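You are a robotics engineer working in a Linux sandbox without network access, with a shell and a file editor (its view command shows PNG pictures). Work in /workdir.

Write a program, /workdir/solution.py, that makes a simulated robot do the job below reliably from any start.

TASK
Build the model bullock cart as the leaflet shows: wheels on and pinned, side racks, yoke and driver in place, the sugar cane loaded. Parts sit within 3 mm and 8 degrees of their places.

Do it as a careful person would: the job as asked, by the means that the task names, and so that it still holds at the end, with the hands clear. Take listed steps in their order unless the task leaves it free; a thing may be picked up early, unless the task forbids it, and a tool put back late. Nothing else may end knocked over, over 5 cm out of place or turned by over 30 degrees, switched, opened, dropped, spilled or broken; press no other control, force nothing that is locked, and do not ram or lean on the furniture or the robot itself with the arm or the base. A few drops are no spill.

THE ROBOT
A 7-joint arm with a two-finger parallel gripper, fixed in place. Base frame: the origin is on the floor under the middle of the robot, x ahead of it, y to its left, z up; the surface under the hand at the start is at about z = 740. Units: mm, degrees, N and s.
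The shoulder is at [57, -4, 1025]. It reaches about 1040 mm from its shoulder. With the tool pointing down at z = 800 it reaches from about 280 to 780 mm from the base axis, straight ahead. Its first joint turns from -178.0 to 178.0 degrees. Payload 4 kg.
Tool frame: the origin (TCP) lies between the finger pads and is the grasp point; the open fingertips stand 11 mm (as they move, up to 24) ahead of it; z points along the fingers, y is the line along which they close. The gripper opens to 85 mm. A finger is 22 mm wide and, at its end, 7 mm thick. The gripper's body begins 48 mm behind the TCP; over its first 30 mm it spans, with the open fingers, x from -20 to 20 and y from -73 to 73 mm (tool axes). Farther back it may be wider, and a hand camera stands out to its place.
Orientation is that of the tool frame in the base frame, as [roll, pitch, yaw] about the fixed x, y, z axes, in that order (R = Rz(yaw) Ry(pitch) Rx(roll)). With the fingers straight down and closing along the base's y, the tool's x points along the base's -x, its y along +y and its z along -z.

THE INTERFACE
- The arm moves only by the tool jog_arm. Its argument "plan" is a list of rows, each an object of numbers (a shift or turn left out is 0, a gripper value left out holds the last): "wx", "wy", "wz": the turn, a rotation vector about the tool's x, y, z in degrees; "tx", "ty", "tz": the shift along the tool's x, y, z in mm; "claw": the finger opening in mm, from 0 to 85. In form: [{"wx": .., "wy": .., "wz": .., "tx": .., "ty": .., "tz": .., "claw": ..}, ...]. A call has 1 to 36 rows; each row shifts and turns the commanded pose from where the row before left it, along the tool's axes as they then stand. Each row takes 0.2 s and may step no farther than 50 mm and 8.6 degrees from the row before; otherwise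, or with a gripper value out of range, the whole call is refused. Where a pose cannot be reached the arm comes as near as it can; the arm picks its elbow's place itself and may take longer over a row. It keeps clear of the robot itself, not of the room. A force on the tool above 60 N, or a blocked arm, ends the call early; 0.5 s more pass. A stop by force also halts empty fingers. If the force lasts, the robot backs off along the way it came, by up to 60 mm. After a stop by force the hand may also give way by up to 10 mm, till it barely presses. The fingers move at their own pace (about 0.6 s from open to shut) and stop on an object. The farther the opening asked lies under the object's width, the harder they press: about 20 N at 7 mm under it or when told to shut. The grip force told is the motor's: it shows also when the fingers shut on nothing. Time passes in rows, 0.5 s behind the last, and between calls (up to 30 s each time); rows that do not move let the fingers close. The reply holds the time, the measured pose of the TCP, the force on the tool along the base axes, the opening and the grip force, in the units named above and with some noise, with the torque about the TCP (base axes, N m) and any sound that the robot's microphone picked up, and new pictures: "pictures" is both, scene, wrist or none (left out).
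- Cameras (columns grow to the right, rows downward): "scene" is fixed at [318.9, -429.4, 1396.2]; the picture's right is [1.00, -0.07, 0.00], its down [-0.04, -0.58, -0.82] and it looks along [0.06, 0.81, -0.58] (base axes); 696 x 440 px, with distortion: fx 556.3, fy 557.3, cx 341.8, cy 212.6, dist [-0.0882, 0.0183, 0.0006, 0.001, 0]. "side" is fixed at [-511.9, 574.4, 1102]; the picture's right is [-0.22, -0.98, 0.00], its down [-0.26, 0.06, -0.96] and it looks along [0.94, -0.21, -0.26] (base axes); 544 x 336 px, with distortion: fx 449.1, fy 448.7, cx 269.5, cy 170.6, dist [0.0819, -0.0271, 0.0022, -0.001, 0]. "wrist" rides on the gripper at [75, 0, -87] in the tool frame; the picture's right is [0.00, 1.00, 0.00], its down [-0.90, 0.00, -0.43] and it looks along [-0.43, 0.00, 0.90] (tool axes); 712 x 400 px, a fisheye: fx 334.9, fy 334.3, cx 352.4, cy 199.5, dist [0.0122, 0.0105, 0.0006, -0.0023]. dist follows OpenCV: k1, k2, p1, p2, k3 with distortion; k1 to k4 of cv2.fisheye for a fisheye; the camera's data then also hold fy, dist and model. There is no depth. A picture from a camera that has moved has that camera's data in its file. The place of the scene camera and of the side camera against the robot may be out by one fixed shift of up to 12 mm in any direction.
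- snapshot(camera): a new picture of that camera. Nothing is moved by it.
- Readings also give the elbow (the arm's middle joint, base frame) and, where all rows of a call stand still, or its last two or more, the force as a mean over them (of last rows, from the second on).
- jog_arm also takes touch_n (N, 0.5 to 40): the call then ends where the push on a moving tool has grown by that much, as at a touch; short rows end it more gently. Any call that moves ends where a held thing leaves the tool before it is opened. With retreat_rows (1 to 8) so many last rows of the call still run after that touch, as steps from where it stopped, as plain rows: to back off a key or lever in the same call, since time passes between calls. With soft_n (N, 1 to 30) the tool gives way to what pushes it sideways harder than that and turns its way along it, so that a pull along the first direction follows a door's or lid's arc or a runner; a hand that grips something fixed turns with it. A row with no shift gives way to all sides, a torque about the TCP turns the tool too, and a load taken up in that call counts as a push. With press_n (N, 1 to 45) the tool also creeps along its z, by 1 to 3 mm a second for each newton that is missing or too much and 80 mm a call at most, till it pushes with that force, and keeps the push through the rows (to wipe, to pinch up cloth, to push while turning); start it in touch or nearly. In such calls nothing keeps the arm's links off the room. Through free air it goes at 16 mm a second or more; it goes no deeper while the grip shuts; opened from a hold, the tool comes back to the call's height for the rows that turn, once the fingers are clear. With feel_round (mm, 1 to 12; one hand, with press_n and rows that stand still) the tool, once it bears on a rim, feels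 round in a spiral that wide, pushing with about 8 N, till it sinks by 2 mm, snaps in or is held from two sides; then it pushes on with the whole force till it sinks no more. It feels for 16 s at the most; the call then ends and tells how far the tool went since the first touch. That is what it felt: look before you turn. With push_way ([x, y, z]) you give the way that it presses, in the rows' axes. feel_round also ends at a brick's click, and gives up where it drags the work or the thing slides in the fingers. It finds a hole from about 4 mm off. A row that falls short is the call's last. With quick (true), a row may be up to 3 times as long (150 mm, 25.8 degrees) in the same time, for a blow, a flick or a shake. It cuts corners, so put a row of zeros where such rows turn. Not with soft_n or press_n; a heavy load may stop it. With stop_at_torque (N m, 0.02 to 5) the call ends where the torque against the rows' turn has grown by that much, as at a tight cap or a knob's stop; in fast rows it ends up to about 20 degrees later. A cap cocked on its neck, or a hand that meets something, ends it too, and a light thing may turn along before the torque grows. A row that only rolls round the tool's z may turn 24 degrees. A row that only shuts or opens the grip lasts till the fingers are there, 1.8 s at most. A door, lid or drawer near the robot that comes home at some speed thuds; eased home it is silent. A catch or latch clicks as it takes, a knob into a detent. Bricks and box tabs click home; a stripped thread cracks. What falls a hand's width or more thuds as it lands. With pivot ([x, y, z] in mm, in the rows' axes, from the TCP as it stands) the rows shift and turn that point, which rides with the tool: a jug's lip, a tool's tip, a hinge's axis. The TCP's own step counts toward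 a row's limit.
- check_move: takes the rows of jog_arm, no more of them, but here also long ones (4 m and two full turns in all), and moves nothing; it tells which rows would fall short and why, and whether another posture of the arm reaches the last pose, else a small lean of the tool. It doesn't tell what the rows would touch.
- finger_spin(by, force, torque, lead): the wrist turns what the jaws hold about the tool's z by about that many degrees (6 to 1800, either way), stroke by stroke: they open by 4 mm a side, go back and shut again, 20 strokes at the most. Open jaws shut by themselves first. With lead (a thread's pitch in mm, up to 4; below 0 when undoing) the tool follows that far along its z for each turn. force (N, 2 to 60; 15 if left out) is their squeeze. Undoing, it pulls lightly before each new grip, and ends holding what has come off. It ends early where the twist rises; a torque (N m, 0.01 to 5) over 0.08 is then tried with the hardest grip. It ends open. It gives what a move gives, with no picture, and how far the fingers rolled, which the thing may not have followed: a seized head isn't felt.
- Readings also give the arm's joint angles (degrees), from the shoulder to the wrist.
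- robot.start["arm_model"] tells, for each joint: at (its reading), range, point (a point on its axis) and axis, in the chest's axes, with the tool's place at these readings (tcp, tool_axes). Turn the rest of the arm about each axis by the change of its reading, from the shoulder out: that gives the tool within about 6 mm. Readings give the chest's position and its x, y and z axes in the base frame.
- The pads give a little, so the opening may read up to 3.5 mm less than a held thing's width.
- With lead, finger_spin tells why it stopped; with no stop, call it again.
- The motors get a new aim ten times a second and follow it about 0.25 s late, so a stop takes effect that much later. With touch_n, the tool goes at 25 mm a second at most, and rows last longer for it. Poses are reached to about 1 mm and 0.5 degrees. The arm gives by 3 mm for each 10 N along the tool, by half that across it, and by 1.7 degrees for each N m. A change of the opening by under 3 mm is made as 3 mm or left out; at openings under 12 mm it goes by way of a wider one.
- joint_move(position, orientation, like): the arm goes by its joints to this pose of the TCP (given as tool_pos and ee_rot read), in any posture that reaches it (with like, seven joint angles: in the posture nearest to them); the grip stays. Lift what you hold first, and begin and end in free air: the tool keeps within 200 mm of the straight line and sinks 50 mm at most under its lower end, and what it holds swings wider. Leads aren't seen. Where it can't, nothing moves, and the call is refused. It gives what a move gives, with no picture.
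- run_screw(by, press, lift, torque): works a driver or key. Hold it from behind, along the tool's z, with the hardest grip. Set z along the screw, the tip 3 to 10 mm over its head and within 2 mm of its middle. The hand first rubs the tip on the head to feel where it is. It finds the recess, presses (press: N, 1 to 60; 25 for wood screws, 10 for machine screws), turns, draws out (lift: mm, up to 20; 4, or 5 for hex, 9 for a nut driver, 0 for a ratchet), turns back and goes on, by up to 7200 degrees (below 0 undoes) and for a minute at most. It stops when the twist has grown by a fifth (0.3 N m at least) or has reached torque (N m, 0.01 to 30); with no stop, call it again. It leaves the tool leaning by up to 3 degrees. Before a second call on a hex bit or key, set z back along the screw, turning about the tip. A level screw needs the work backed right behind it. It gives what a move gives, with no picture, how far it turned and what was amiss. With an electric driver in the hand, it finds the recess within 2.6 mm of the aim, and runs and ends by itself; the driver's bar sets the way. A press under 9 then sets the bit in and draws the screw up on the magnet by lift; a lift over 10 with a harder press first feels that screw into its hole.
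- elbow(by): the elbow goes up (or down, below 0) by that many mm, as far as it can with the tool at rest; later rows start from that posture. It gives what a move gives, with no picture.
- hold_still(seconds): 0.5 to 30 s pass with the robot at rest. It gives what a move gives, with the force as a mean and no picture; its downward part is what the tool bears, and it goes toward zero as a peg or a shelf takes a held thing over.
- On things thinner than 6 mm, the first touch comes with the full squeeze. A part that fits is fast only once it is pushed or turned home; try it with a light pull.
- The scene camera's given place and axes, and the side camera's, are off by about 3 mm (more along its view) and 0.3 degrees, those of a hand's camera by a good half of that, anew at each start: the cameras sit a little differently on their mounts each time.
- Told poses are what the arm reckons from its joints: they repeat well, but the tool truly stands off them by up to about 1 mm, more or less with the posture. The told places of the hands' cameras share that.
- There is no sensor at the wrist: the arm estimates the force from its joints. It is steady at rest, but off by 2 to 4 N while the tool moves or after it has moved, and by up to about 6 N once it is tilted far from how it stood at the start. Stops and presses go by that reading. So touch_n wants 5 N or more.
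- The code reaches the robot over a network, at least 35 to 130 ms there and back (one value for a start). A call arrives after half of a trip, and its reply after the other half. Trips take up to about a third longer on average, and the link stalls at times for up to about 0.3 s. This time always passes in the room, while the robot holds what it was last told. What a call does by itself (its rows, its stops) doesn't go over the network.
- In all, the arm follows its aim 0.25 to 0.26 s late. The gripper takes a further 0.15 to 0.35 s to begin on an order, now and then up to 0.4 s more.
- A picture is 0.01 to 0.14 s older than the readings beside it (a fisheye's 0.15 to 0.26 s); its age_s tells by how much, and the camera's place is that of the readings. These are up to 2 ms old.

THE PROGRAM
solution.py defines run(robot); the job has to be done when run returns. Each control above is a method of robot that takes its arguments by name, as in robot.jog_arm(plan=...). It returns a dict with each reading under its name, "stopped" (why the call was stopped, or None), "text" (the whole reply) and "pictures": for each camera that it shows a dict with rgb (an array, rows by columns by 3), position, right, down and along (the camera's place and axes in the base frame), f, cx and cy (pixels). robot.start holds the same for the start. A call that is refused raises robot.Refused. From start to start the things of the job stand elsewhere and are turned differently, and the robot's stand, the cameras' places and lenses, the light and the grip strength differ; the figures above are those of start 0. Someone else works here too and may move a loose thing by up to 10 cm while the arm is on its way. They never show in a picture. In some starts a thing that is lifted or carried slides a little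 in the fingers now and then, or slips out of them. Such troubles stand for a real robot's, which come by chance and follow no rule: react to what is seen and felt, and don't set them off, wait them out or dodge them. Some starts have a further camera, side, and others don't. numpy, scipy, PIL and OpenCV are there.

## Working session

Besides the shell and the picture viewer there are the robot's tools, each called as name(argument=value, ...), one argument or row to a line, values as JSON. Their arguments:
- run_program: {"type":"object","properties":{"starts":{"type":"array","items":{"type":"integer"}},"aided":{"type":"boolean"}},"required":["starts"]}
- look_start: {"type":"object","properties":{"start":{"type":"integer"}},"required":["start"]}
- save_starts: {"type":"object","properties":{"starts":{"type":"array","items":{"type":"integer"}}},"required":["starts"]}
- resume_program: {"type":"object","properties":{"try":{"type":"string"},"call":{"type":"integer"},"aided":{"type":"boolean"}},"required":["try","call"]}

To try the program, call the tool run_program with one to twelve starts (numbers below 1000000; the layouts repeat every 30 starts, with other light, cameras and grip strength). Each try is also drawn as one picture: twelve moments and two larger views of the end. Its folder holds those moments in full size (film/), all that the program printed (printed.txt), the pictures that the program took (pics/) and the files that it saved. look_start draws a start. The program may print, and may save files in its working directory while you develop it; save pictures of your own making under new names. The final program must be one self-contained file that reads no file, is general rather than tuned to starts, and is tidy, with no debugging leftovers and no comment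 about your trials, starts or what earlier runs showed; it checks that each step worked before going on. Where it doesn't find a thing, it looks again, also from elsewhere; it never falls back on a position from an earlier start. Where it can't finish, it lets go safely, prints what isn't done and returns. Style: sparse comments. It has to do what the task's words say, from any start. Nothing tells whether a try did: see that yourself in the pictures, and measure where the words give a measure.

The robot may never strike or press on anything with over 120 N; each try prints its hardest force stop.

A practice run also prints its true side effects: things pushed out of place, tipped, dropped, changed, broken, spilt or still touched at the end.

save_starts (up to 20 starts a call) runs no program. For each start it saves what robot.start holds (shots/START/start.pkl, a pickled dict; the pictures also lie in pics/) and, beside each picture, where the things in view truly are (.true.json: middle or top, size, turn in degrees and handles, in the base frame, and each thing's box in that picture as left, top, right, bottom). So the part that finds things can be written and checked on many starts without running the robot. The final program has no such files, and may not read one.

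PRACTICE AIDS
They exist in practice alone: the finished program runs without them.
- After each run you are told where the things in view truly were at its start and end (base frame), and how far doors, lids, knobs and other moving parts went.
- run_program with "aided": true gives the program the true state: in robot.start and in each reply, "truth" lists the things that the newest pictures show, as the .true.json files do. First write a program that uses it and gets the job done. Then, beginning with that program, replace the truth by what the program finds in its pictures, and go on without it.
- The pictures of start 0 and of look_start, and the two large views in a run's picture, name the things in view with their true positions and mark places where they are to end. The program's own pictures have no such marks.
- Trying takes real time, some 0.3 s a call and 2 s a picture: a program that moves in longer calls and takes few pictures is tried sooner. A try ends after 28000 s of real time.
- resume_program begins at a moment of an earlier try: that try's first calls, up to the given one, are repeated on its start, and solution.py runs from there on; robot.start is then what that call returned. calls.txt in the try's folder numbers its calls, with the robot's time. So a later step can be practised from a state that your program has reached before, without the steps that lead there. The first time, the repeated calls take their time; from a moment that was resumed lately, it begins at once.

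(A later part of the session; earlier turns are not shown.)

run_program(
  starts=[2,4,6,10,12,15,21,28],
  aided=true,
)

```text
start 2: the program ran to its end; ended at 56 s after 64 calls; force stops 0; side effects: none; picture: runs/007_start2/film.png
truly, at the start (base frame, mm): model cart with bullocks middle [396.0, 424.0, 786.0], turned -45.0 degrees; cart wheel middle [77.0, 488.0, 782.0], turned 42.0 degrees; brass linch pin middle [106.0, 594.0, 760.0], turned -45.0 degrees; cart wheel middle [337.0, 541.0, 782.0], turned -37.0 degrees; brass linch pin middle [249.0, 453.0, 754.0], turned 62.0 degrees; side rack middle [606.0, 308.0, 773.0], turned -56.0 degrees; side rack middle [640.0, 258.0, 773.0], turned -56.0 degrees; yoke middle [523.0, 190.0, 774.0], turned -56.0 degrees; driver doll middle [454.0, 321.0, 770.0], turned 31.0 degrees; sugar cane bundle middle [684.0, 185.0, 780.0], turned -56.0 degrees; wheel board middle [187.0, 619.0, 750.0], turned -45.0 degrees
truly, at the end (base frame, mm): model cart with bullocks middle [396.0, 424.0, 786.0], turned -45.0 degrees; cart wheel middle [77.0, 488.0, 782.0], turned 42.0 degrees; brass linch pin middle [106.0, 594.0, 760.0], turned -45.0 degrees; cart wheel middle [337.0, 541.0, 782.0], turned -37.0 degrees; brass linch pin middle [249.0, 453.0, 754.0], turned 62.0 degrees; side rack middle [606.0, 308.0, 773.0], turned -56.0 degrees; side rack middle [640.0, 258.0, 773.0], turned -56.0 degrees; yoke middle [523.0, 190.0, 774.0], turned -56.0 degrees; driver doll middle [454.0, 321.0, 770.0], turned 31.0 degrees; sugar cane bundle middle [684.0, 185.0, 780.0], turned -56.0 degrees; bullock cart leaflet middle [605.0, 669.0, 873.0], turned -38.0 degrees; wheel board middle [187.0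, 619.0, 750.0], turned -45.0 degrees; load board middle [605.0, 204.0, 754.0], turned -56.0 degrees

start 4: the program ran to its end; ended at 69 s after 64 calls; force stops 0; side effects: none; picture: runs/007_start4/film.png
truly, at the start (base frame, mm): model cart with bullocks middle [466.0, 413.0, 786.0], turned -45.0 degrees; cart wheel middle [412.0, 648.0, 782.0], turned -126.0 degrees; brass linch pin middle [180.0, 569.0, 760.0], turned -53.0 degrees; cart wheel middle [340.0, 563.0, 788.0], turned -53.0 degrees; brass linch pin middle [151.0, 450.0, 746.0], turned 127.0 degrees; side rack middle [658.0, 305.0, 773.0], turned -57.0 degrees; side rack middle [691.0, 255.0, 773.0], turned -57.0 degrees; yoke middle [573.0, 189.0, 774.0], turned -57.0 degrees; driver doll middle [800.0, 424.0, 751.0], turned -4.0 degrees; sugar cane bundle middle [734.0, 182.0, 780.0], turned -57.0 degrees; wheel board middle [264.0, 581.0, 750.0], turned -53.0 degrees
truly, at the end (base frame, mm): model cart with bullocks middle [466.0, 413.0, 786.0], turned -45.0 degrees; cart wheel middle [412.0, 648.0, 782.0], turned -126.0 degrees; brass linch pin middle [180.0, 569.0, 760.0], turned -53.0 degrees; cart wheel middle [340.0, 563.0, 788.0], turned -53.0 degrees; brass linch pin middle [151.0, 450.0, 746.0], turned 127.0 degrees; side rack middle [658.0, 305.0, 773.0], turned -57.0 degrees; side rack middle [691.0, 255.0, 773.0], turned -57.0 degrees; yoke middle [573.0, 189.0, 774.0], turned -57.0 degrees; driver doll middle [800.0, 424.0, 751.0], turned -4.0 degrees; sugar cane bundle middle [734.0, 182.0, 780.0], turned -57.0 degrees; bullock cart leaflet middle [717.0, 631.0, 873.0], turned -35.0 degrees; wheel board middle [264.0, 581.0, 750.0], turned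 -53.0 degrees; load board middle [655.0, 201.0, 754.0], turned -57.0 degrees

start 6: the program ran to its end; ended at 61 s after 64 calls; force stops 0; side effects: none; picture: runs/007_start6/film.png
truly, at the start (base frame, mm): model cart with bullocks middle [449.0, 411.0, 786.0], turned -52.0 degrees; cart wheel middle [258.0, 689.0, 788.0], turned -42.0 degrees; brass linch pin middle [174.0, 596.0, 760.0], turned -42.0 degrees; cart wheel middle [432.0, 585.0, 782.0], turned 136.0 degrees; brass linch pin middle [85.0, 548.0, 746.0], turned 136.0 degrees; side rack middle [646.0, 290.0, 773.0], turned -30.0 degrees; side rack middle [698.0, 260.0, 773.0], turned -30.0 degrees; yoke middle [622.0, 148.0, 774.0], turned -30.0 degrees; driver doll middle [509.0, 92.0, 751.0], turned 151.0 degrees; sugar cane bundle middle [769.0, 213.0, 780.0], turned -30.0 degrees; wheel board middle [254.0, 625.0, 750.0], turned -42.0 degrees
truly, at the end (base frame, mm): model cart with bullocks middle [449.0, 411.0, 786.0], turned -52.0 degrees; cart wheel middle [258.0, 689.0, 788.0], turned -42.0 degrees; brass linch pin middle [174.0, 596.0, 760.0], turned -42.0 degrees; cart wheel middle [432.0, 585.0, 782.0], turned 136.0 degrees; brass linch pin middle [85.0, 548.0, 746.0], turned 136.0 degrees; side rack middle [646.0, 290.0, 773.0], turned -30.0 degrees; side rack middle [698.0, 260.0, 773.0], turned -30.0 degrees; yoke middle [622.0, 148.0, 774.0], turned -30.0 degrees; driver doll middle [509.0, 92.0, 751.0], turned 151.0 degrees; sugar cane bundle middle [769.0, 213.0, 780.0], turned -30.0 degrees; bullock cart leaflet middle [685.0, 663.0, 873.0], turned -51.0 degrees; wheel board middle [254.0, 625.0, 750.0], turned -42.0 degrees; load board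 middle [690.0, 196.0, 754.0], turned -30.0 degrees
 err [ 0.6 -7.  -1.2] 0.3 dF [ 1.5 -0.7  0.7] w 85.3  
 err [-0.6 -7.  -1. ] 0.3 dF [-0.5  1.9 -0.7] w 85.3  
 err [-0.1 -6.9 -1.2] 0.3 dF [ 0.3 -0.4  0.6] w 85.3  
 err [-0.1 -6.8 -0.6] 0.1 dF [0.8 0.  0.6] w 85.3  
 err [ 0.6 -7.2 -1.8] 0.4 dF [-2.   1.1 -0.1] w 85.3  
 err [ 0.2 -7.5 -2. ] 0.3 dF [ 1.1 -2.2  0.3] w 85.3  
 err [ 0.7 -6.5 -3.6] 0.2 dF [ 0.5 -1.1 -1. ] w 85.3  
 err [ 0.2 -7.3 -2.5] 0.3 dF [-0.3  1.2 -1.2] w 85.3  
 err [ 0.2 -7.1 -2.2] 0.4 dF [-0.4  0.4  1.6] w 85.3  
 err [ 0.4 -7.4 -3.6] 0.4 dF [ 0.8 -0.8 -1.3] w 85.3  
 err [-0.1 -6.9 -2. ] 0.5 dF [-1.1  0.6  1.2] w 85.3  
 err [-0.1 -7.8 -3.5] 0.5 dF [ 0.6 -0.3  1.1] w 85.3  
 err [ 0.1 -7.  -2.6] 0.4 dF [-0.5  0.8 -1.1] w 85.3  
 err [ 0.4 -6.6 -1.9] 0.1 dF [ 0.4 -2.6  0.1] w 85.3  
 err [ 0.1 -6.5 -1. ] 0.2 dF [-0.5  2.   0.7] w 85.3  
 err [ 0.8 -7.7 -1. ] 0.3 dF [1.1 1.2 0.1] w 85.3

start 10: the program ran to its end; ended at 59 s after 64 calls; force stops 0; side effects: none; picture: runs/007_start10/film.png
truly, at the start (base frame, mm): model cart with bullocks middle [325.0, 424.0, 786.0], turned -45.0 degrees; cart wheel middle [120.0, 684.0, 788.0], turned -41.0 degrees; brass linch pin middle [37.0, 589.0, 760.0], turned -41.0 degrees; cart wheel middle [162.0, 346.0, 755.0], turned 45.0 degrees; brass linch pin middle [353.0, 294.0, 754.0], turned 59.0 degrees; side rack middle [486.0, 319.0, 773.0], turned -34.0 degrees; side rack middle [536.0, 286.0, 773.0], turned -34.0 degrees; yoke middle [453.0, 179.0, 774.0], turned -34.0 degrees; driver doll middle [336.0, 170.0, 770.0], turned -86.0 degrees; sugar cane bundle middle [604.0, 235.0, 780.0], turned -34.0 degrees; wheel board middle [117.0, 620.0, 750.0], turned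 -41.0 degrees
truly, at the end (base frame, mm): model cart with bullocks middle [325.0, 424.0, 786.0], turned -45.0 degrees; cart wheel middle [120.0, 684.0, 788.0], turned -41.0 degrees; brass linch pin middle [37.0, 589.0, 760.0], turned -41.0 degrees; cart wheel middle [162.0, 346.0, 755.0], turned 45.0 degrees; brass linch pin middle [353.0, 294.0, 754.0], turned 59.0 degrees; side rack middle [486.0, 319.0, 773.0], turned -34.0 degrees; side rack middle [536.0, 286.0, 773.0], turned -34.0 degrees; yoke middle [453.0, 179.0, 774.0], turned -34.0 degrees; driver doll middle [336.0, 170.0, 770.0], turned -86.0 degrees; sugar cane bundle middle [604.0, 235.0, 780.0], turned -34.0 degrees; bullock cart leaflet middle [543.0, 592.0, 873.0], turned -44.0 degrees; load board middle [524.0, 222.0, 754.0], turned -34.0 degrees; wheel board middle [117.0, 620.0, 750.0], turned -41.0 degrees
 err [  7.8 -27.5  -1.7] 0.1 dF [-0.7 -0.2 -0.3] w 85.2  
 err [  7.2 -27.5  -2.1] 0.3 dF [0.9 0.1 0.2] w 85.2  
 err [  7.7 -28.1  -1.8] 0.2 dF [-0.6 -0.6  0.4] w 85.2  
 err [  6.6 -27.2  -2.1] 0.3 dF [-0.6  1.3 -0.3] w 85.2  
 err [  7.7 -27.6  -1.5] 0.3 dF [ 0.4 -0.2 -0.4] w 85.2  
 err [  8.5 -27.3  -2.4] 0.3 dF [-0.1  0.8  0.7] w 85.2  
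 err [  7.7 -26.8  -2.4] 0.2 dF [ 0.  -1.6 -1.6] w 85.2  
 err [  7.3 -28.3  -2.3] 0.2 dF [-0.4  0.9  1.7] w 85.2  
 err [  7.4 -27.4  -1.5] 0.3 dF [ 1.6 -1.5 -0.4] w 85.2  
 err [  7.2 -28.   -2.3] 0.4 dF [-0.2  1.  -0.8] w 85.2  
 err [  7.6 -28.1  -2.3] 0.4 dF [-0.6  0.8 -0.7] w 85.2  
 err [  7.6 -26.6  -2.5] 0.3 dF [-0.7 -1.4  1.5] w 85.2  
 err [  7.2 -28.3  -2.5] 0.2 dF [0.1 0.9 1.2] w 85.2  
 err [  8.3 -28.2  -1.5] 0.2 dF [-0.4 -0.7 -1.5] w 85.2  
 err [  8.  -28.5  -1.3] 0.1 dF [-0.3  1.  -0.2] w 85.2  
 err [  7.1 -27.6  -2.2] 0.0 dF [0.8 0.  0.3] w 85.2  
 err [  6.8 -27.6  -1.4] 0.2 dF [ 0.4 -0.3  0.2] w 85.2  
 err [  7.6 -27.6  -1. ] 0.1 dF [-0.7 -0.4  0.7] w 85.2  
 err [  7.3 -27.6  -1.5] 0.2 dF [ 0.2  0.9 -0.8] w 85.2

start 12: the program ran to its end; ended at 64 s after 64 calls; force stops 0; side effects: none; picture: runs/007_start12/film.png
truly, at the start (base frame, mm): model cart with bullocks middle [469.0, 429.0, 786.0], turned -41.0 degrees; cart wheel middle [231.0, 670.0, 788.0], turned -38.0 degrees; brass linch pin middle [154.0, 571.0, 760.0], turned -38.0 degrees; cart wheel middle [399.0, 862.0, 782.0], turned -141.0 degrees; brass linch pin middle [451.0, 661.0, 754.0], turned -102.0 degrees; side rack middle [648.0, 316.0, 773.0], turned -47.0 degrees; side rack middle [688.0, 272.0, 773.0], turned -47.0 degrees; yoke middle [582.0, 188.0, 774.0], turned -47.0 degrees; driver doll middle [518.0, 291.0, 770.0], turned -100.0 degrees; sugar cane bundle middle [742.0, 206.0, 780.0], turned -47.0 degrees; load board middle [661.0, 213.0, 754.0], turned -47.0 degrees
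truly, at the end (base frame, mm): model cart with bullocks middle [489.0, 482.0, 786.0], turned -42.0 degrees; cart wheel middle [231.0, 670.0, 788.0], turned -38.0 degrees; brass linch pin middle [154.0, 571.0, 760.0], turned -38.0 degrees; cart wheel middle [399.0, 862.0, 782.0], turned -141.0 degrees; brass linch pin middle [451.0, 661.0, 754.0], turned -102.0 degrees; side rack middle [648.0, 316.0, 773.0], turned -47.0 degrees; side rack middle [688.0, 272.0, 773.0], turned -47.0 degrees; yoke middle [582.0, 188.0, 774.0], turned -47.0 degrees; driver doll middle [518.0, 291.0, 770.0], turned -100.0 degrees; sugar cane bundle middle [742.0, 206.0, 780.0], turned -47.0 degrees; bullock cart leaflet middle [680.0, 672.0, 873.0], turned -48.0 degrees; load board middle [661.0, 213.0, 754.0], turned -47.0 degrees; wheel board middle [231.0, 605.0, 750.0], turned -38.0 degrees
 err [  3.3 -15.8  -2.6] 0.0 dF [-1.2 -1.9  1.6] w 85.3  
 err [  2.5 -15.8  -1.7] 0.2 dF [ 1.9  2.5 -1.2] w 85.3  
 err [  3.  -16.4  -3. ] 0.2 dF [-0.1 -1.7  2.7] w 85.3  
 err [  3.2 -16.6  -1.7] 0.1 dF [-0.1  1.9 -1. ] w 85.3  
 err [  1.7 -15.6  -2.6] 0.1 dF [1.2 0.7 0.7] w 85.3  
 err [  1.8 -16.1  -2.7] 0.2 dF [-0.6 -1.3 -2.3] w 85.3  
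 err [  3.1 -16.7  -2.6] 0.1 dF [-2.5  0.3  0.6] w 85.3  
 err [  2.8 -16.1  -3.4] 0.1 dF [ 3.1  0.  -0.5] w 85.3  
 err [  2.  -16.2  -3.2] 0.1 dF [-1.2 -1.6  1.6] w 85.3  
 err [  2.  -17.2  -1.8] 0.1 dF [-1.  -0.6  0.3] w 85.3  
 err [  2.2 -17.   -3. ] 0.3 dF [-1.4  1.7  0.7] w 85.3  
 err [  2.6 -16.6  -2.9] 0.1 dF [ 1.5 -1.2 -2.3] w 85.3  
 err [  1.9 -16.6  -2.4] 0.3 dF [-0.3  2.5  1.5] w 85.3  
 err [  2.4 -17.7  -2.4] 0.2 dF [-1.1  0.3 -1.7] w 85.3  
 err [  2.4 -16.5  -3.9] 0.3 dF [ 1.9 -0.8  0.6] w 85.3  
 err [  2.  -17.6  -2.6] 0.3 dF [ 0.6 -1.1  2.3] w 85.3  
 err [  2.7 -16.9  -2. ] 0.3 dF [-1.2  1.1 -2.4] w 85.3  
 err [  1.5 -16.1  -3.5] 0.1 dF [ 0.4 -1.5  0. ] w 85.3  
 err [  2.2 -16.2  -2.9] 0.3 dF [-1.1 -1.2 -0.2] w 85.3

start 15: the program ran to its end; ended at 49 s after 64 calls; force stops 0; side effects: none; picture: runs/007_start15/film.png
truly, at the start (base frame, mm): model cart with bullocks middle [448.0, 289.0, 786.0], turned -55.0 degrees; cart wheel middle [230.0, 577.0, 788.0], turned -45.0 degrees; brass linch pin middle [141.0, 488.0, 760.0], turned -45.0 degrees; cart wheel middle [409.0, 464.0, 752.0], turned 39.0 degrees; brass linch pin middle [260.0, 331.0, 754.0], turned -102.0 degrees; side rack middle [608.0, 212.0, 773.0], turned -45.0 degrees; side rack middle [651.0, 170.0, 773.0], turned -45.0 degrees; yoke middle [548.0, 81.0, 774.0], turned -45.0 degrees; driver doll middle [693.0, -50.0, 770.0], turned 13.0 degrees; sugar cane bundle middle [707.0, 106.0, 780.0], turned -45.0 degrees; load board middle [626.0, 110.0, 754.0], turned -45.0 degrees
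truly, at the end (base frame, mm): model cart with bullocks middle [448.0, 289.0, 786.0], turned -55.0 degrees; cart wheel middle [230.0, 577.0, 788.0], turned -45.0 degrees; brass linch pin middle [141.0, 488.0, 760.0], turned -45.0 degrees; cart wheel middle [409.0, 464.0, 752.0], turned 39.0 degrees; brass linch pin middle [260.0, 331.0, 754.0], turned -102.0 degrees; side rack middle [608.0, 212.0, 773.0], turned -45.0 degrees; side rack middle [651.0, 170.0, 773.0], turned -45.0 degrees; yoke middle [548.0, 81.0, 774.0], turned -45.0 degrees; driver doll middle [693.0, -50.0, 770.0], turned 13.0 degrees; sugar cane bundle middle [707.0, 106.0, 780.0], turned -45.0 degrees
 err [-84.8  -1.9  -1.1] 39.1 dF [ 0.7 -0.8 -0.7] w 85.1  
 err [-85.   -2.1  -1. ] 39.1 dF [-0.3  0.4  0.1] w 85.1  
 err [-193.6  -51.8  -57.8] 39.1 dF [-0.2  1.1 -1. ] w 85.1  
 err [-193.6  -51.8  -57.8] 39.0 dF [0.  0.  0.1] w 85.1  
 err [-281.8 -136.8 -107.8] 39.1 dF [ 0.5 -2.   1.5] w 85.1  
 err [-281.3 -136.6 -107.7] 39.0 dF [-0.1  0.   0.1] w 85.1  
 err [-207.6 -270.7 -120.5] 27.4 dF [-0.2 -0.6 -1.5] w 85.1  
 err [-207.2 -270.6 -120.2] 27.3 dF [-0.1  0.1  0.1] w 85.1  
 err [ -32.4 -360.4 -120.1] 16.8 dF [0.2 0.  0.3] w 85.1  
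 err [ -32.3 -360.4 -120.1] 16.8 dF [0. 0. 0.] w 85.1  
 err [  14.  -237.7   73.8] 13.1 dF [0.2 0.1 0.1] w 85.1  
 err [  14.2 -240.3   55.9] 13.4 dF [ 1.4 -0.4 -0.2] w 85.1  
 err [  23.5 -289.7   52.2] 13.0 dF [-2.3  0.   1.1] w 85.1  
 err [  24.8 -289.3   51.7] 12.8 dF [ 1.6  0.5 -0.2] w 85.1  
 err [   9.8 -305.6   38.5] 13.1 dF [-1.  -0.3  0.5] w 85.1  
 err [  16.7 -382.6   37.7] 12.4 dF [ 0.1  0.7 -0.1] w 85.1  
 err [  17.7 -379.7  101.8] 12.2 dF [ 0.  -0.1 -2.8] w 85.1  
 err [  16.5 -380.4   85.5] 12.7 dF [-0.3  1.4  1.4] w 85.1  
 err [  15.4 -381.6   71.7] 12.5 dF [-0.2 -2.5  0.7] w 85.1  
 err [  14.8 -383.4   58.5] 12.8 dF [-0.3  1.1 -0.9] w 85.1  
 err [  13.3 -384.7   43. ] 13.0 dF [ 1.   0.8 -0.6] w 85.1  
 err [   9.8 -396.2   30.6] 12.5 dF [-0.3 -0.5  1.4] w 85.1  
 err [ -32.3 -267.2   53.6] 16.6 dF [-0.4 -0.2 -0.4] w 85.1  
 err [-116.  -326.9   53.4] 16.7 dF [0.6 0.3 0.1] w 85.1  
 err [-100.4 -240.    62.8] 22.9 dF [ 0.5  0.1 -0.3] w 85.1  
 err [-194.1 -282.3   52. ] 23.0 dF [-0.4 -0.1  0.3] w 85.1  
 err [-158.4 -348.1  116.7] 23.0 dF [ 0.3 -1.  -0.7] w 85.1  
 err [-178.2 -323.9   89.5] 23.2 dF [-0.8  0.5  1.7] w 85.1  
 err [-138.3 -310.8  101.3] 22.7 dF [-0.1 -1.7 -0.2] w 85.1  
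 err [-191.7 -274.4   98.2] 23.2 dF [1.  3.6 0.5] w 85.1  
 err [-260.8 -300.8   96.4] 23.2 dF [-0.7 -0.8  0.1] w 85.1  
 err [-339.5 -417.4  103.3] 17.9 dF [ 0.  -0.8 -1.2] w 85.1  
 err [-339.3 -417.7  103.6] 80.5 dF [-0.1  0.9  0.5] w 85.1  
 err [-339.2 -417.4  103.6] 168.1 dF [-0.6 -0.2 -0.2] w 85.1

start 21: the program ran to its end; ended at 61 s after 64 calls; force stops 0; side effects: none; picture: runs/007_start21/film.png
truly, at the start (base frame, mm): model cart with bullocks middle [517.0, 308.0, 786.0], turned -52.0 degrees; cart wheel middle [321.0, 308.0, 754.0], turned -52.0 degrees; brass linch pin middle [212.0, 488.0, 760.0], turned -45.0 degrees; cart wheel middle [467.0, 457.0, 752.0], turned 85.0 degrees; brass linch pin middle [211.0, 338.0, 754.0], turned -31.0 degrees; side rack middle [686.0, 210.0, 773.0], turned -40.0 degrees; side rack middle [732.0, 172.0, 773.0], turned -40.0 degrees; yoke middle [638.0, 74.0, 774.0], turned -40.0 degrees; driver doll middle [612.0, -33.0, 770.0], turned 127.0 degrees; sugar cane bundle middle [794.0, 113.0, 780.0], turned -40.0 degrees; load board middle [713.0, 109.0, 754.0], turned -40.0 degrees
truly, at the end (base frame, mm): model cart with bullocks middle [517.0, 308.0, 786.0], turned -52.0 degrees; cart wheel middle [321.0, 308.0, 754.0], turned -52.0 degrees; brass linch pin middle [212.0, 488.0, 760.0], turned -45.0 degrees; cart wheel middle [467.0, 457.0, 752.0], turned 85.0 degrees; brass linch pin middle [211.0, 338.0, 754.0], turned -31.0 degrees; side rack middle [686.0, 210.0, 773.0], turned -40.0 degrees; side rack middle [732.0, 172.0, 773.0], turned -40.0 degrees; yoke middle [638.0, 74.0, 774.0], turned -40.0 degrees; driver doll middle [612.0, -33.0, 770.0], turned 127.0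 degrees; sugar cane bundle middle [794.0, 113.0, 780.0], turned -40.0 degrees; bullock cart leaflet middle [697.0, 526.0, 873.0], turned -44.0 degrees; load board middle [713.0, 109.0, 754.0], turned -40.0 degrees; wheel board middle [293.0, 513.0, 750.0], turned -45.0 degrees

start 28: the program ran to its end; ended at 65 s after 64 calls; force stops 0; side effects: none; picture: runs/007_start28/film.png
truly, at the start (base frame, mm): model cart with bullocks middle [498.0, 355.0, 786.0], turned -51.0 degrees; cart wheel middle [471.0, 530.0, 752.0], turned 36.0 degrees; brass linch pin middle [217.0, 569.0, 760.0], turned -44.0 degrees; cart wheel middle [376.0, 591.0, 788.0], turned -44.0 degrees; brass linch pin middle [321.0, 402.0, 754.0], turned -120.0 degrees; side rack middle [698.0, 255.0, 773.0], turned -55.0 degrees; side rack middle [733.0, 206.0, 773.0], turned -55.0 degrees; yoke middle [617.0, 137.0, 774.0], turned -55.0 degrees; driver doll middle [771.0, 41.0, 770.0], turned -145.0 degrees; sugar cane bundle middle [778.0, 134.0, 780.0], turned -55.0 degrees; load board middle [698.0, 151.0, 754.0], turned -55.0 degrees
truly, at the end (base frame, mm): model cart with bullocks middle [498.0, 355.0, 786.0], turned -51.0 degrees; cart wheel middle [471.0, 530.0, 752.0], turned 36.0 degrees; brass linch pin middle [217.0, 569.0, 760.0], turned -44.0 degrees; cart wheel middle [376.0, 591.0, 788.0], turned -44.0 degrees; brass linch pin middle [321.0, 402.0, 754.0], turned -120.0 degrees; side rack middle [698.0, 255.0, 773.0], turned -55.0 degrees; side rack middle [733.0, 206.0, 773.0], turned -55.0 degrees; yoke middle [617.0, 137.0, 774.0], turned -55.0 degrees; driver doll middle [771.0, 41.0, 770.0], turned -145.0 degrees; sugar cane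 bundle middle [778.0, 134.0, 780.0], turned -55.0 degrees; bullock cart leaflet middle [701.0, 613.0, 873.0], turned -38.0 degrees; load board middle [698.0, 151.0, 754.0], turned -55.0 degrees; wheel board middle [298.0, 596.0, 750.0], turned -44.0 degrees
```

```bash
cd /workdir; ls runs; tail -n 5 runs/*/printed.txt | tail -40 | cut -c1-150
```

```text
003_start0
004_start0
005_start0
006_start0
007_start10
007_start12
007_start15
007_start2
007_start21
007_start28
007_start4
007_start6
sugar cane bundle [309.7  56.   40. ] 18.14 0
bullock cart leaflet [-99.7 248.6 133. ] 7.140000000000001 0
load board [264.4 -16.   14. ] 17.14 0
wheel board [-326.9 -131.8   10. ] 10.14 0

==> runs/007_start10/printed.txt <==
 err [  8.  -28.5  -1.3] 0.1 dF [-0.3  1.  -0.2] w 85.2  
 err [  7.1 -27.6  -2.2] 0.0 dF [0.8 0.  0.3] w 85.2  
 err [  6.8 -27.6  -1.4] 0.2 dF [ 0.4 -0.3  0.2] w 85.2  
 err [  7.6 -27.6  -1. ] 0.1 dF [-0.7 -0.4  0.7] w 85.2  
 err [  7.3 -27.6  -1.5] 0.2 dF [ 0.2  0.9 -0.8] w 85.2  

==> runs/007_start12/printed.txt <==
 err [  2.4 -16.5  -3.9] 0.3 dF [ 1.9 -0.8  0.6] w 85.3  
 err [  2.  -17.6  -2.6] 0.3 dF [ 0.6 -1.1  2.3] w 85.3  
 err [  2.7 -16.9  -2. ] 0.3 dF [-1.2  1.1 -2.4] w 85.3  
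 err [  1.5 -16.1  -3.5] 0.1 dF [ 0.4 -1.5  0. ] w 85.3  
 err [  2.2 -16.2  -2.9] 0.3 dF [-1.1 -1.2 -0.2] w 85.3  

==> runs/007_start15/printed.txt <==
 err [-191.7 -274.4   98.2] 23.2 dF [1.  3.6 0.5] w 85.1  
 err [-260.8 -300.8   96.4] 23.2 dF [-0.7 -0.8  0.1] w 85.1  
 err [-339.5 -417.4  103.3] 17.9 dF [ 0.  -0.8 -1.2] w 85.1  
 err [-339.3 -417.7  103.6] 80.5 dF [-0.1  0.9  0.5] w 85.1  
 err [-339.2 -417.4  103.6] 168.1 dF [-0.6 -0.2 -0.2] w 85.1  

==> runs/007_start2/printed.txt <==

==> runs/007_start21/printed.txt <==

==> runs/007_start28/printed.txt <==

==> runs/007_start4/printed.txt <==

==> runs/007_start6/printed.txt <==
 err [-0.1 -7.8 -3.5] 0.5 dF [ 0.6 -0.3  1.1] w 85.3  
 err [ 0.1 -7.  -2.6] 0.4 dF [-0.5  0.8 -1.1] w 85.3  
 err [ 0.4 -6.6 -1.9] 0.1 dF [ 0.4 -2.6  0.1] w 85.3  
 err [ 0.1 -6.5 -1. ] 0.2 dF [-0.5  2.   0.7] w 85.3  
 err [ 0.8 -7.7 -1. ] 0.3 dF [1.1 1.2 0.1] w 85.3  
```

```bash
cd /workdir && ls && cat dev/base1.py && cat dev/vis0.py && cat dev/mont.py
```

```text
dev
pics
runs
shots
solution.py
start0
tab.py
import numpy as np, pickle
from scipy.spatial.transform import Rotation as Rot
np.set_printoptions(precision=1,suppress=True,linewidth=170)
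def unit(v):
    v=np.asarray(v,float); return v/np.linalg.norm(v)
def rz(a): return Rot.from_euler('z',a,degrees=True).as_matrix()
def ry(a): return Rot.from_euler('y',a,degrees=True).as_matrix()
def down(psi): return rz(psi)@np.diag([1.,-1.,-1.])
def tip(w): return np.interp(w,[0,12,24,40,60,85],[24,24.1,23.8,22.4,19,11])
Z=np.array([0,0,1.])
class Arm:
    def __init__(s,robot):
        s.r=robot; s.take(robot.start); s.cp=s.p.copy(); s.cR=s.R.copy(); s.n=0
    def take(s,o):
        s.o=o; s.p=np.array(o['tool_pos'],float); s.R=Rot.from_euler('xyz',o['ee_rot'],degrees=True).as_matrix(); return o
    def go(s,p,R=None,step=40,turn=8,claw=None,tag='',**kw):
        R=s.cR if R is None else R; p=np.array(p,float)
        w=Rot.from_matrix(s.cR.T@R).as_rotvec(degrees=True); d=p-s.cp
        n=max(1,int(np.ceil(max(np.linalg.norm(d)/step,np.linalg.norm(w)/turn))))
        rows=[];Rk=s.cR
        for k in range(n):
            t=Rk.T@d/n
            r=dict(tx=t[0],ty=t[1],tz=t[2],wx=w[0]/n,wy=w[1]/n,wz=w[2]/n)
            if claw is not None: r['claw']=claw
            rows.append({a:float(b) for a,b in r.items()}); Rk=Rk@Rot.from_rotvec(w/n,degrees=True).as_matrix()
        f0=np.array(s.o['contact_force'])
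        while rows:
            o=s.take(s.r.jog_arm(plan=rows[:36],**kw)); rows=rows[36:]
            if o['stopped']: break
        if o['stopped']:
            u=unit(d+1e-9); s.cp=s.cp+u*((s.p-s.cp)@u); s.cR=R if np.linalg.norm(w)<1 else s.R
        else: s.cp,s.cR=p,R
        if tag or o['stopped'] or np.linalg.norm(s.p-p)>2.5: print(tag,'err',s.p-p,round(Rot.from_matrix(s.R.T@R).magnitude()*57.3,1),'dF',o['contact_force']-f0,'w',o['gripper_width'],(o['stopped'] or '')[:70],o.get('sound',''))
        return o
    def exact(s,p,R=None,**kw):
        s.go(p,R,**kw)
        for k in range(3):
            if np.linalg.norm(s.p-p)<.45: break
            s.go(s.cp+(p-s.p)*.8)
    def claw(s,w):
        o=s.take(s.r.jog_arm(plan=[dict(claw=w)])); print('claw',w,o['gripper_width'],o['gripper_force'],o['contact_force'],o['stopped']); return o
    def snap(s,name,cam='wrist'):
        o=s.r.snapshot(camera=cam)
        pickle.dump(dict(pic=o['pictures'][cam],truth=o.get('truth'),p=s.p,R=s.R,w=s.o['gripper_width']),open(f'{name}.pkl','wb'))
        return o
def things(o,name): return [t for t in o['truth'] if name in t['name']]
import numpy as np, cv2, pickle
from scipy.spatial.transform import Rotation as Rot
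from scipy.optimize import least_squares
from scipy.ndimage import map_coordinates
def unit(v):
    v=np.asarray(v,float); return v/np.linalg.norm(v,axis=-1,keepdims=True)
def rz(a): return Rot.from_euler('z',a,degrees=True).as_matrix()
class V:
    def __init__(s,f):
        d=pickle.load(open(f,'rb')); p=d['pic']; s.d=d; s.rgb=p['rgb']; s.p0=np.array(p['position'])
        s.A0=Rot.from_matrix(np.column_stack([p['right'],p['down'],p['along']])).as_matrix()
        s.f=np.array([p['f'],p['fy']]); s.c=np.array([p['cx'],p['cy']]); s.k=p['dist']; s.cal(np.zeros(6))
    def cal(s,h):
        s.p=s.p0+s.A0@h[:3]; s.A=s.A0@Rot.from_rotvec(h[3:],degrees=True).as_matrix(); return s
    def proj(s,P):
        q=(np.asarray(P,float)-s.p)@s.A; r=np.hypot(q[...,0],q[...,1])+1e-9; t=np.arctan2(r,q[...,2]); t2=t*t; k=s.k
        td=t*(1+t2*(k[0]+t2*(k[1]+t2*(k[2]+t2*k[3]))))
        return q[...,:2]*(td/r)[...,None]*s.f+s.c
    def ray(s,uv):
        m=(np.asarray(uv,float)-s.c)/s.f; td=np.linalg.norm(m,axis=-1)+1e-9; t=td.copy(); k=s.k
        for _ in range(8):
            t2=t*t; t=td/(1+t2*(k[0]+t2*(k[1]+t2*(k[2]+t2*k[3]))))
        return np.concatenate([m*(np.sin(t)/td)[...,None],np.cos(t)[...,None]],-1)@s.A.T
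    def plane(s,o,ex,ey,xr,yr,sc):
        X,Y=np.meshgrid(np.arange(xr[0],xr[1],1/sc),np.arange(yr[1],yr[0],-1/sc))
        uv=s.proj(o+X[...,None]*ex+Y[...,None]*ey).astype(np.float32)
        return cv2.remap(s.rgb,uv[...,0],uv[...,1],cv2.INTER_CUBIC)
def grid(im,xr,yr,sc,step=10):
    im=im.copy()
    for x in range(int(np.ceil(xr[0]/step))*step,int(xr[1])+1,step):
        u=int(round((x-xr[0])*sc)); im[::3,u:u+1]=(0,255,255); cv2.putText(im,str(x),(u+1,10),0,.35,(0,0,0),1)
    for y in range(int(np.ceil(yr[0]/step))*step,int(yr[1])+1,step):
        v=int(round((yr[1]-y)*sc)); im[v:v+1,::3]=(0,255,255); cv2.putText(im,str(y),(1,v-1),0,.35,(0,0,0),1)
    return im
def circ(c,r,ax=(0,0,1),n=24,a0=0,a1=360):
    ax=unit(ax); u=unit(np.cross(ax,[0,1,0] if abs(ax[1])<.9 else [1,0,0])); v=np.cross(ax,u)
    t=np.radians(np.linspace(a0,a1,n,endpoint=False))[:,None]
    return np.array(c)+r*(np.cos(t)*u+np.sin(t)*v), -np.sin(t)*u+np.cos(t)*v
def seg(a,b,n=12):
    a=np.array(a,float); b=np.array(b,float); t=((np.arange(n)+.5)/n)[:,None]
    return a+(b-a)*t, np.tile(unit(b-a),(n,1))
def edges(v,P,T,rad):
    uv=v.proj(P); t=unit(v.proj(P+.1*T)-uv); n=np.stack([-t[:,1],t[:,0]],1)
    s=np.arange(-rad,rad+.01,.25); g=uv[:,None]+s[None,:,None]*n[:,None]
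    im=v.rgb.astype(np.float32)
    pr=sum(cv2.remap(im,(g[...,0]+k*t[:,:1]).astype(np.float32),(g[...,1]+k*t[:,1:]).astype(np.float32),cv2.INTER_CUBIC) for k in(-1,0,1))/3
    d=np.linalg.norm(pr[:,4:]-pr[:,:-4],axis=2); i=d.argmax(1); m=d.max(1)
    ok=(m>15)&(i>0)&(i<d.shape[1]-1)&(uv[:,0]>5)&(uv[:,0]<707)&(uv[:,1]>5)&(uv[:,1]<395)
    ok&=~((uv[:,1]>243)&(abs(uv[:,0]-352)>102))
    w=np.clip(d-.6*m[:,None],0,None)*(abs(np.arange(d.shape[1])[None]-i[:,None])<=5)
    off=(w*s[2:-2]).sum(1)/(w.sum(1)+1e-9)
    return uv+off[:,None]*n,n,ok
def fit(model,x0,views,rads=(8,5,3,2,2),prior=None):
    # model(x,k,v)->P,T  (also sets the calibration)
    x=np.array(x0,float)
    for rad in rads:
        obs=[edges(v,*model(x,k,v),rad) for k,v in enumerate(views)]
        def res(x):
            r=[]
            for k,(v,(q,n,ok)) in enumerate(zip(views,obs)):
                P=model(x,k,v)[0]; r.append(((v.proj(P)-q)*n).sum(1)[ok])
            if prior: r.append(prior(x))
            return np.concatenate(r)
        sol=least_squares(res,x,loss='cauchy',f_scale=max(.4,rad/5),diff_step=None); x=sol.x
    r=res(x); print('n',len(r),'med',np.median(abs(r)).round(3))
    return x
def overlay(v,P,sc=3,box=None):
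    uv=v.proj(P)
    if box is None: box=(max(0,int(uv[:,0].min())-12),max(0,int(uv[:,1].min())-12),min(712,int(uv[:,0].max())+12),min(400,int(uv[:,1].max())+12))
    im=cv2.resize(v.rgb[box[1]:box[3],box[0]:box[2]],None,fx=sc,fy=sc,interpolation=cv2.INTER_CUBIC)
    for u in uv: cv2.circle(im,(int(round((u[0]-box[0]+.5)*sc-.5)),int(round((u[1]-box[1]+.5)*sc-.5))),1,(0,255,255),-1)
    return im
def save(name,ims,cols=3):
    h=max(i.shape[0] for i in ims); w=max(i.shape[1] for i in ims)
    ims=[cv2.copyMakeBorder(i,0,h-i.shape[0],0,w-i.shape[1],0) for i in ims]
    while len(ims)%cols: ims.append(ims[0]*0)
    cv2.imwrite(f'/workdir/pics/{name}.png',np.vstack([np.hstack(ims[k:k+cols]) for k in range(0,len(ims),cols)])[:,:,::-1])
def cat(L): return np.vstack([a for a,b in L]),np.vstack([b for a,b in L])
def sil(v,a,b,r,O,Q,n=10):
    c=Q.T@(v.p-O); a=np.array(a,float); b=np.array(b,float); ax=unit(b-a); d=c-a; d-=ax*(d@ax); L=np.linalg.norm(d); u=d/L; w=np.cross(ax,u); cs=r/L
    return [seg(a+o,b+o,n) for o in (r*(cs*u+s*np.sqrt(1-cs*cs)*w) for s in(-1,1))]
def tri(obs):
    A=0;b=0
    for v,uv in obs:
        d=v.ray(np.array(uv,float)); M=np.eye(3)-np.outer(d,d); A=A+M; b=b+M@v.p
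    return np.linalg.solve(A,b)
np.set_printoptions(precision=2,suppress=True,linewidth=150)
import sys,pickle,cv2,numpy as np
def load(f):
    if f.endswith('.pkl'): return pickle.load(open(f,'rb'))['pic']['rgb'][:,:,::-1]
    return cv2.imread(f)
out=sys.argv[1]; cols=int(sys.argv[2]); sc=float(sys.argv[3])
ims=[load(f) for f in sys.argv[4:]]
ims=[cv2.resize(i,None,fx=sc,fy=sc,interpolation=cv2.INTER_CUBIC if sc>1 else cv2.INTER_AREA) for i in ims]
h=max(i.shape[0] for i in ims); w=max(i.shape[1] for i in ims)
ims=[cv2.copyMakeBorder(i,0,h-i.shape[0],0,w-i.shape[1],0) for i in ims]
while len(ims)%cols: ims.append(ims[0]*0)
cv2.imwrite(out,np.vstack([np.hstack(ims[k:k+cols]) for k in range(0,len(ims),cols)]))
```

```bash
cd /workdir && cat solution.py && ls runs/ && ls runs/007_start2 && cat tab.py
```

```text
import numpy as np, pickle
from scipy.spatial.transform import Rotation as Rot
np.set_printoptions(precision=1,suppress=True,linewidth=170)
def unit(v):
    v=np.asarray(v,float); return v/np.linalg.norm(v)
def rz(a): return Rot.from_euler('z',a,degrees=True).as_matrix()
def ry(a): return Rot.from_euler('y',a,degrees=True).as_matrix()
def down(psi): return rz(psi)@np.diag([1.,-1.,-1.])
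def tip(w): return np.interp(w,[0,12,24,40,60,85],[24,24.1,23.8,22.4,19,11])
Z=np.array([0,0,1.])
class Arm:
    def __init__(s,robot):
        s.r=robot; s.take(robot.start); s.cp=s.p.copy(); s.cR=s.R.copy(); s.n=0
    def take(s,o):
        s.o=o; s.p=np.array(o['tool_pos'],float); s.R=Rot.from_euler('xyz',o['ee_rot'],degrees=True).as_matrix(); return o
    def go(s,p,R=None,step=40,turn=8,claw=None,tag='',**kw):
        R=s.cR if R is None else R; p=np.array(p,float)
        w=Rot.from_matrix(s.cR.T@R).as_rotvec(degrees=True); d=p-s.cp
        n=max(1,int(np.ceil(max(np.linalg.norm(d)/step,np.linalg.norm(w)/turn))))
        rows=[];Rk=s.cR
        for k in range(n):
            t=Rk.T@d/n
            r=dict(tx=t[0],ty=t[1],tz=t[2],wx=w[0]/n,wy=w[1]/n,wz=w[2]/n)
            if claw is not None: r['claw']=claw
            rows.append({a:float(b) for a,b in r.items()}); Rk=Rk@Rot.from_rotvec(w/n,degrees=True).as_matrix()
        f0=np.array(s.o['contact_force'])
        while rows:
            o=s.take(s.r.jog_arm(plan=rows[:36],**kw)); rows=rows[36:]
            if o['stopped']: break
        if o['stopped']:
            u=unit(d+1e-9); s.cp=s.cp+u*((s.p-s.cp)@u); s.cR=R if np.linalg.norm(w)<1 else s.R
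        else: s.cp,s.cR=p,R
        if tag or o['stopped'] or np.linalg.norm(s.p-p)>2.5: print(tag,'err',s.p-p,round(Rot.from_matrix(s.R.T@R).magnitude()*57.3,1),'dF',o['contact_force']-f0,'w',o['gripper_width'],(o['stopped'] or '')[:70],o.get('sound',''))
        return o
    def exact(s,p,R=None,**kw):
        s.go(p,R,**kw)
        for k in range(3):
            if np.linalg.norm(s.p-p)<.45: break
            s.go(s.cp+(p-s.p)*.8)
    def claw(s,w):
        o=s.take(s.r.jog_arm(plan=[dict(claw=w)])); print('claw',w,o['gripper_width'],o['gripper_force'],o['contact_force'],o['stopped']); return o
    def snap(s,name,cam='wrist'):
        o=s.r.snapshot(camera=cam)
        pickle.dump(dict(pic=o['pictures'][cam],truth=o.get('truth'),p=s.p,R=s.R,w=s.o['gripper_width']),open(f'{name}.pkl','wb'))
        return o
def things(o,name): return [t for t in o['truth'] if name in t['name']]
def run(robot):
    a=Arm(robot); T0=robot.start
    c=things(T0,'model')[0]; az=np.degrees(np.arctan2(c['centre'][1],c['centre'][0]))
    Q=rz(c['yaw']); O=np.array(c['centre'][:2]+[740.])+Q@[-1,89.7,0]
    a0=np.degrees(np.arctan2(a.p[1],a.p[0]))
    a.go(rz(a0)@[480,0,1080],down(a0+130))
    seen={}
    for k,d in enumerate((-40,-20,0,20,40)):
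        a.go(rz(az+d)@[570,0,1080],down(az+d+90)@ry(18))
        a.go(a.cp)
        for t in a.snap(f'survey{k}')['truth']: seen[tuple(t['centre'])]=t
    L=[t for t in seen.values() if any(n in t['name'] for n in('cart wheel','pin','doll','yoke','cane'))]+[t for t in seen.values() if 'rack' in t['name']][:1]
    L.sort(key=lambda t:-np.arctan2(t['centre'][1],t['centre'][0]))
    for i,t in enumerate(L):
        P=np.array(t['centre']); z=np.degrees(np.arctan2(P[1],P[0])); r=np.hypot(*P[:2])
        tilt=np.clip((r-680)/6,0,40)
        R=rz(z)@ry(-tilt)@down(90)
        for k,off in enumerate(([0,-70,-110],[-35,0,-110],[0,70,-110]) if 'pin' in t['name'] or 'doll' in t['name'] or 'wheel' in t['name'] else ([-30,-50,-110],[0,50,-110])):
            p=P+R@off
            if np.hypot(*p[:2])>860: p[:2]*=860/np.hypot(*p[:2])
            p[2]=max(p[2],885)
            a.go(p,R); a.snap(f"near_{t['name'].split()[-1]}_{i}_{k}")
    for k,psi in enumerate((150,50,-50)):
        a.go(O+Q@[0,-15,150],down(az+psi)); a.snap(f'cal{k}')
003_start0
004_start0
005_start0
006_start0
007_start10
007_start12
007_start15
007_start2
007_start21
007_start28
007_start4
007_start6
cal0.pkl
cal1.pkl
cal2.pkl
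calls.txt
film
film.png
near_bundle_7_0.pkl
near_bundle_7_1.pkl
near_doll_4_0.pkl
near_doll_4_1.pkl
near_doll_4_2.pkl
near_pin_1_0.pkl
near_pin_1_1.pkl
near_pin_1_2.pkl
near_pin_2_0.pkl
near_pin_2_1.pkl
near_pin_2_2.pkl
near_rack_5_0.pkl
near_rack_5_1.pkl
near_wheel_0_0.pkl
near_wheel_0_1.pkl
near_wheel_0_2.pkl
near_wheel_3_0.pkl
near_wheel_3_1.pkl
near_wheel_3_2.pkl
near_yoke_6_0.pkl
near_yoke_6_1.pkl
pics
printed.txt
solution.py
survey0.pkl
survey1.pkl
survey2.pkl
survey3.pkl
survey4.pkl
import json,glob,numpy as np,pickle
for i in range(30):
    th={}
    for f in glob.glob(f'shots/{i}/pics/*.true.json'):
        for t in json.load(open(f))['things']:
            th[(t['name'],tuple(t['centre']))]=t
    L=list(th.values())
    c=[t for t in L if t['name'].startswith('model')][0]
    a=np.radians(c['yaw']); R=np.array([[np.cos(a),np.sin(a)],[-np.sin(a),np.cos(a)]])
    s=pickle.load(open(f'shots/{i}/start.pkl','rb'))
    print(i,'cart',c['centre'],c['yaw'],'tool',s['tool_pos'],'sh',s['chest position'],list(s['pictures']))
    for t in sorted(L,key=lambda t:t['name']):
        if t is c or t['name'] in('side rack','yoke','sugar cane bundle'): continue
        p=R@(np.array(t['centre'][:2])-c['centre'][:2])
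        print('    %-15s'%t['name'][:15],np.round(p).astype(int),'z',t['centre'][2]-c['foot_top_z'][0],'yaw',(t['yaw']-c['yaw']+180)%360-180,'tilt',t['tilt'],'r',int(np.hypot(*t['centre'][:2])))
```

```bash
cd /workdir && python dev/mont.py pics/m.png 2 1 runs/007_start4/survey{0,1,2,3,4}.pkl runs/007_start4/cal0.pkl && python dev/mont.py pics/m2.png 2 1 runs/007_start21/survey{0,1,2,3,4}.pkl runs/007_start21/cal1.pkl
```

```text
(no output)
```

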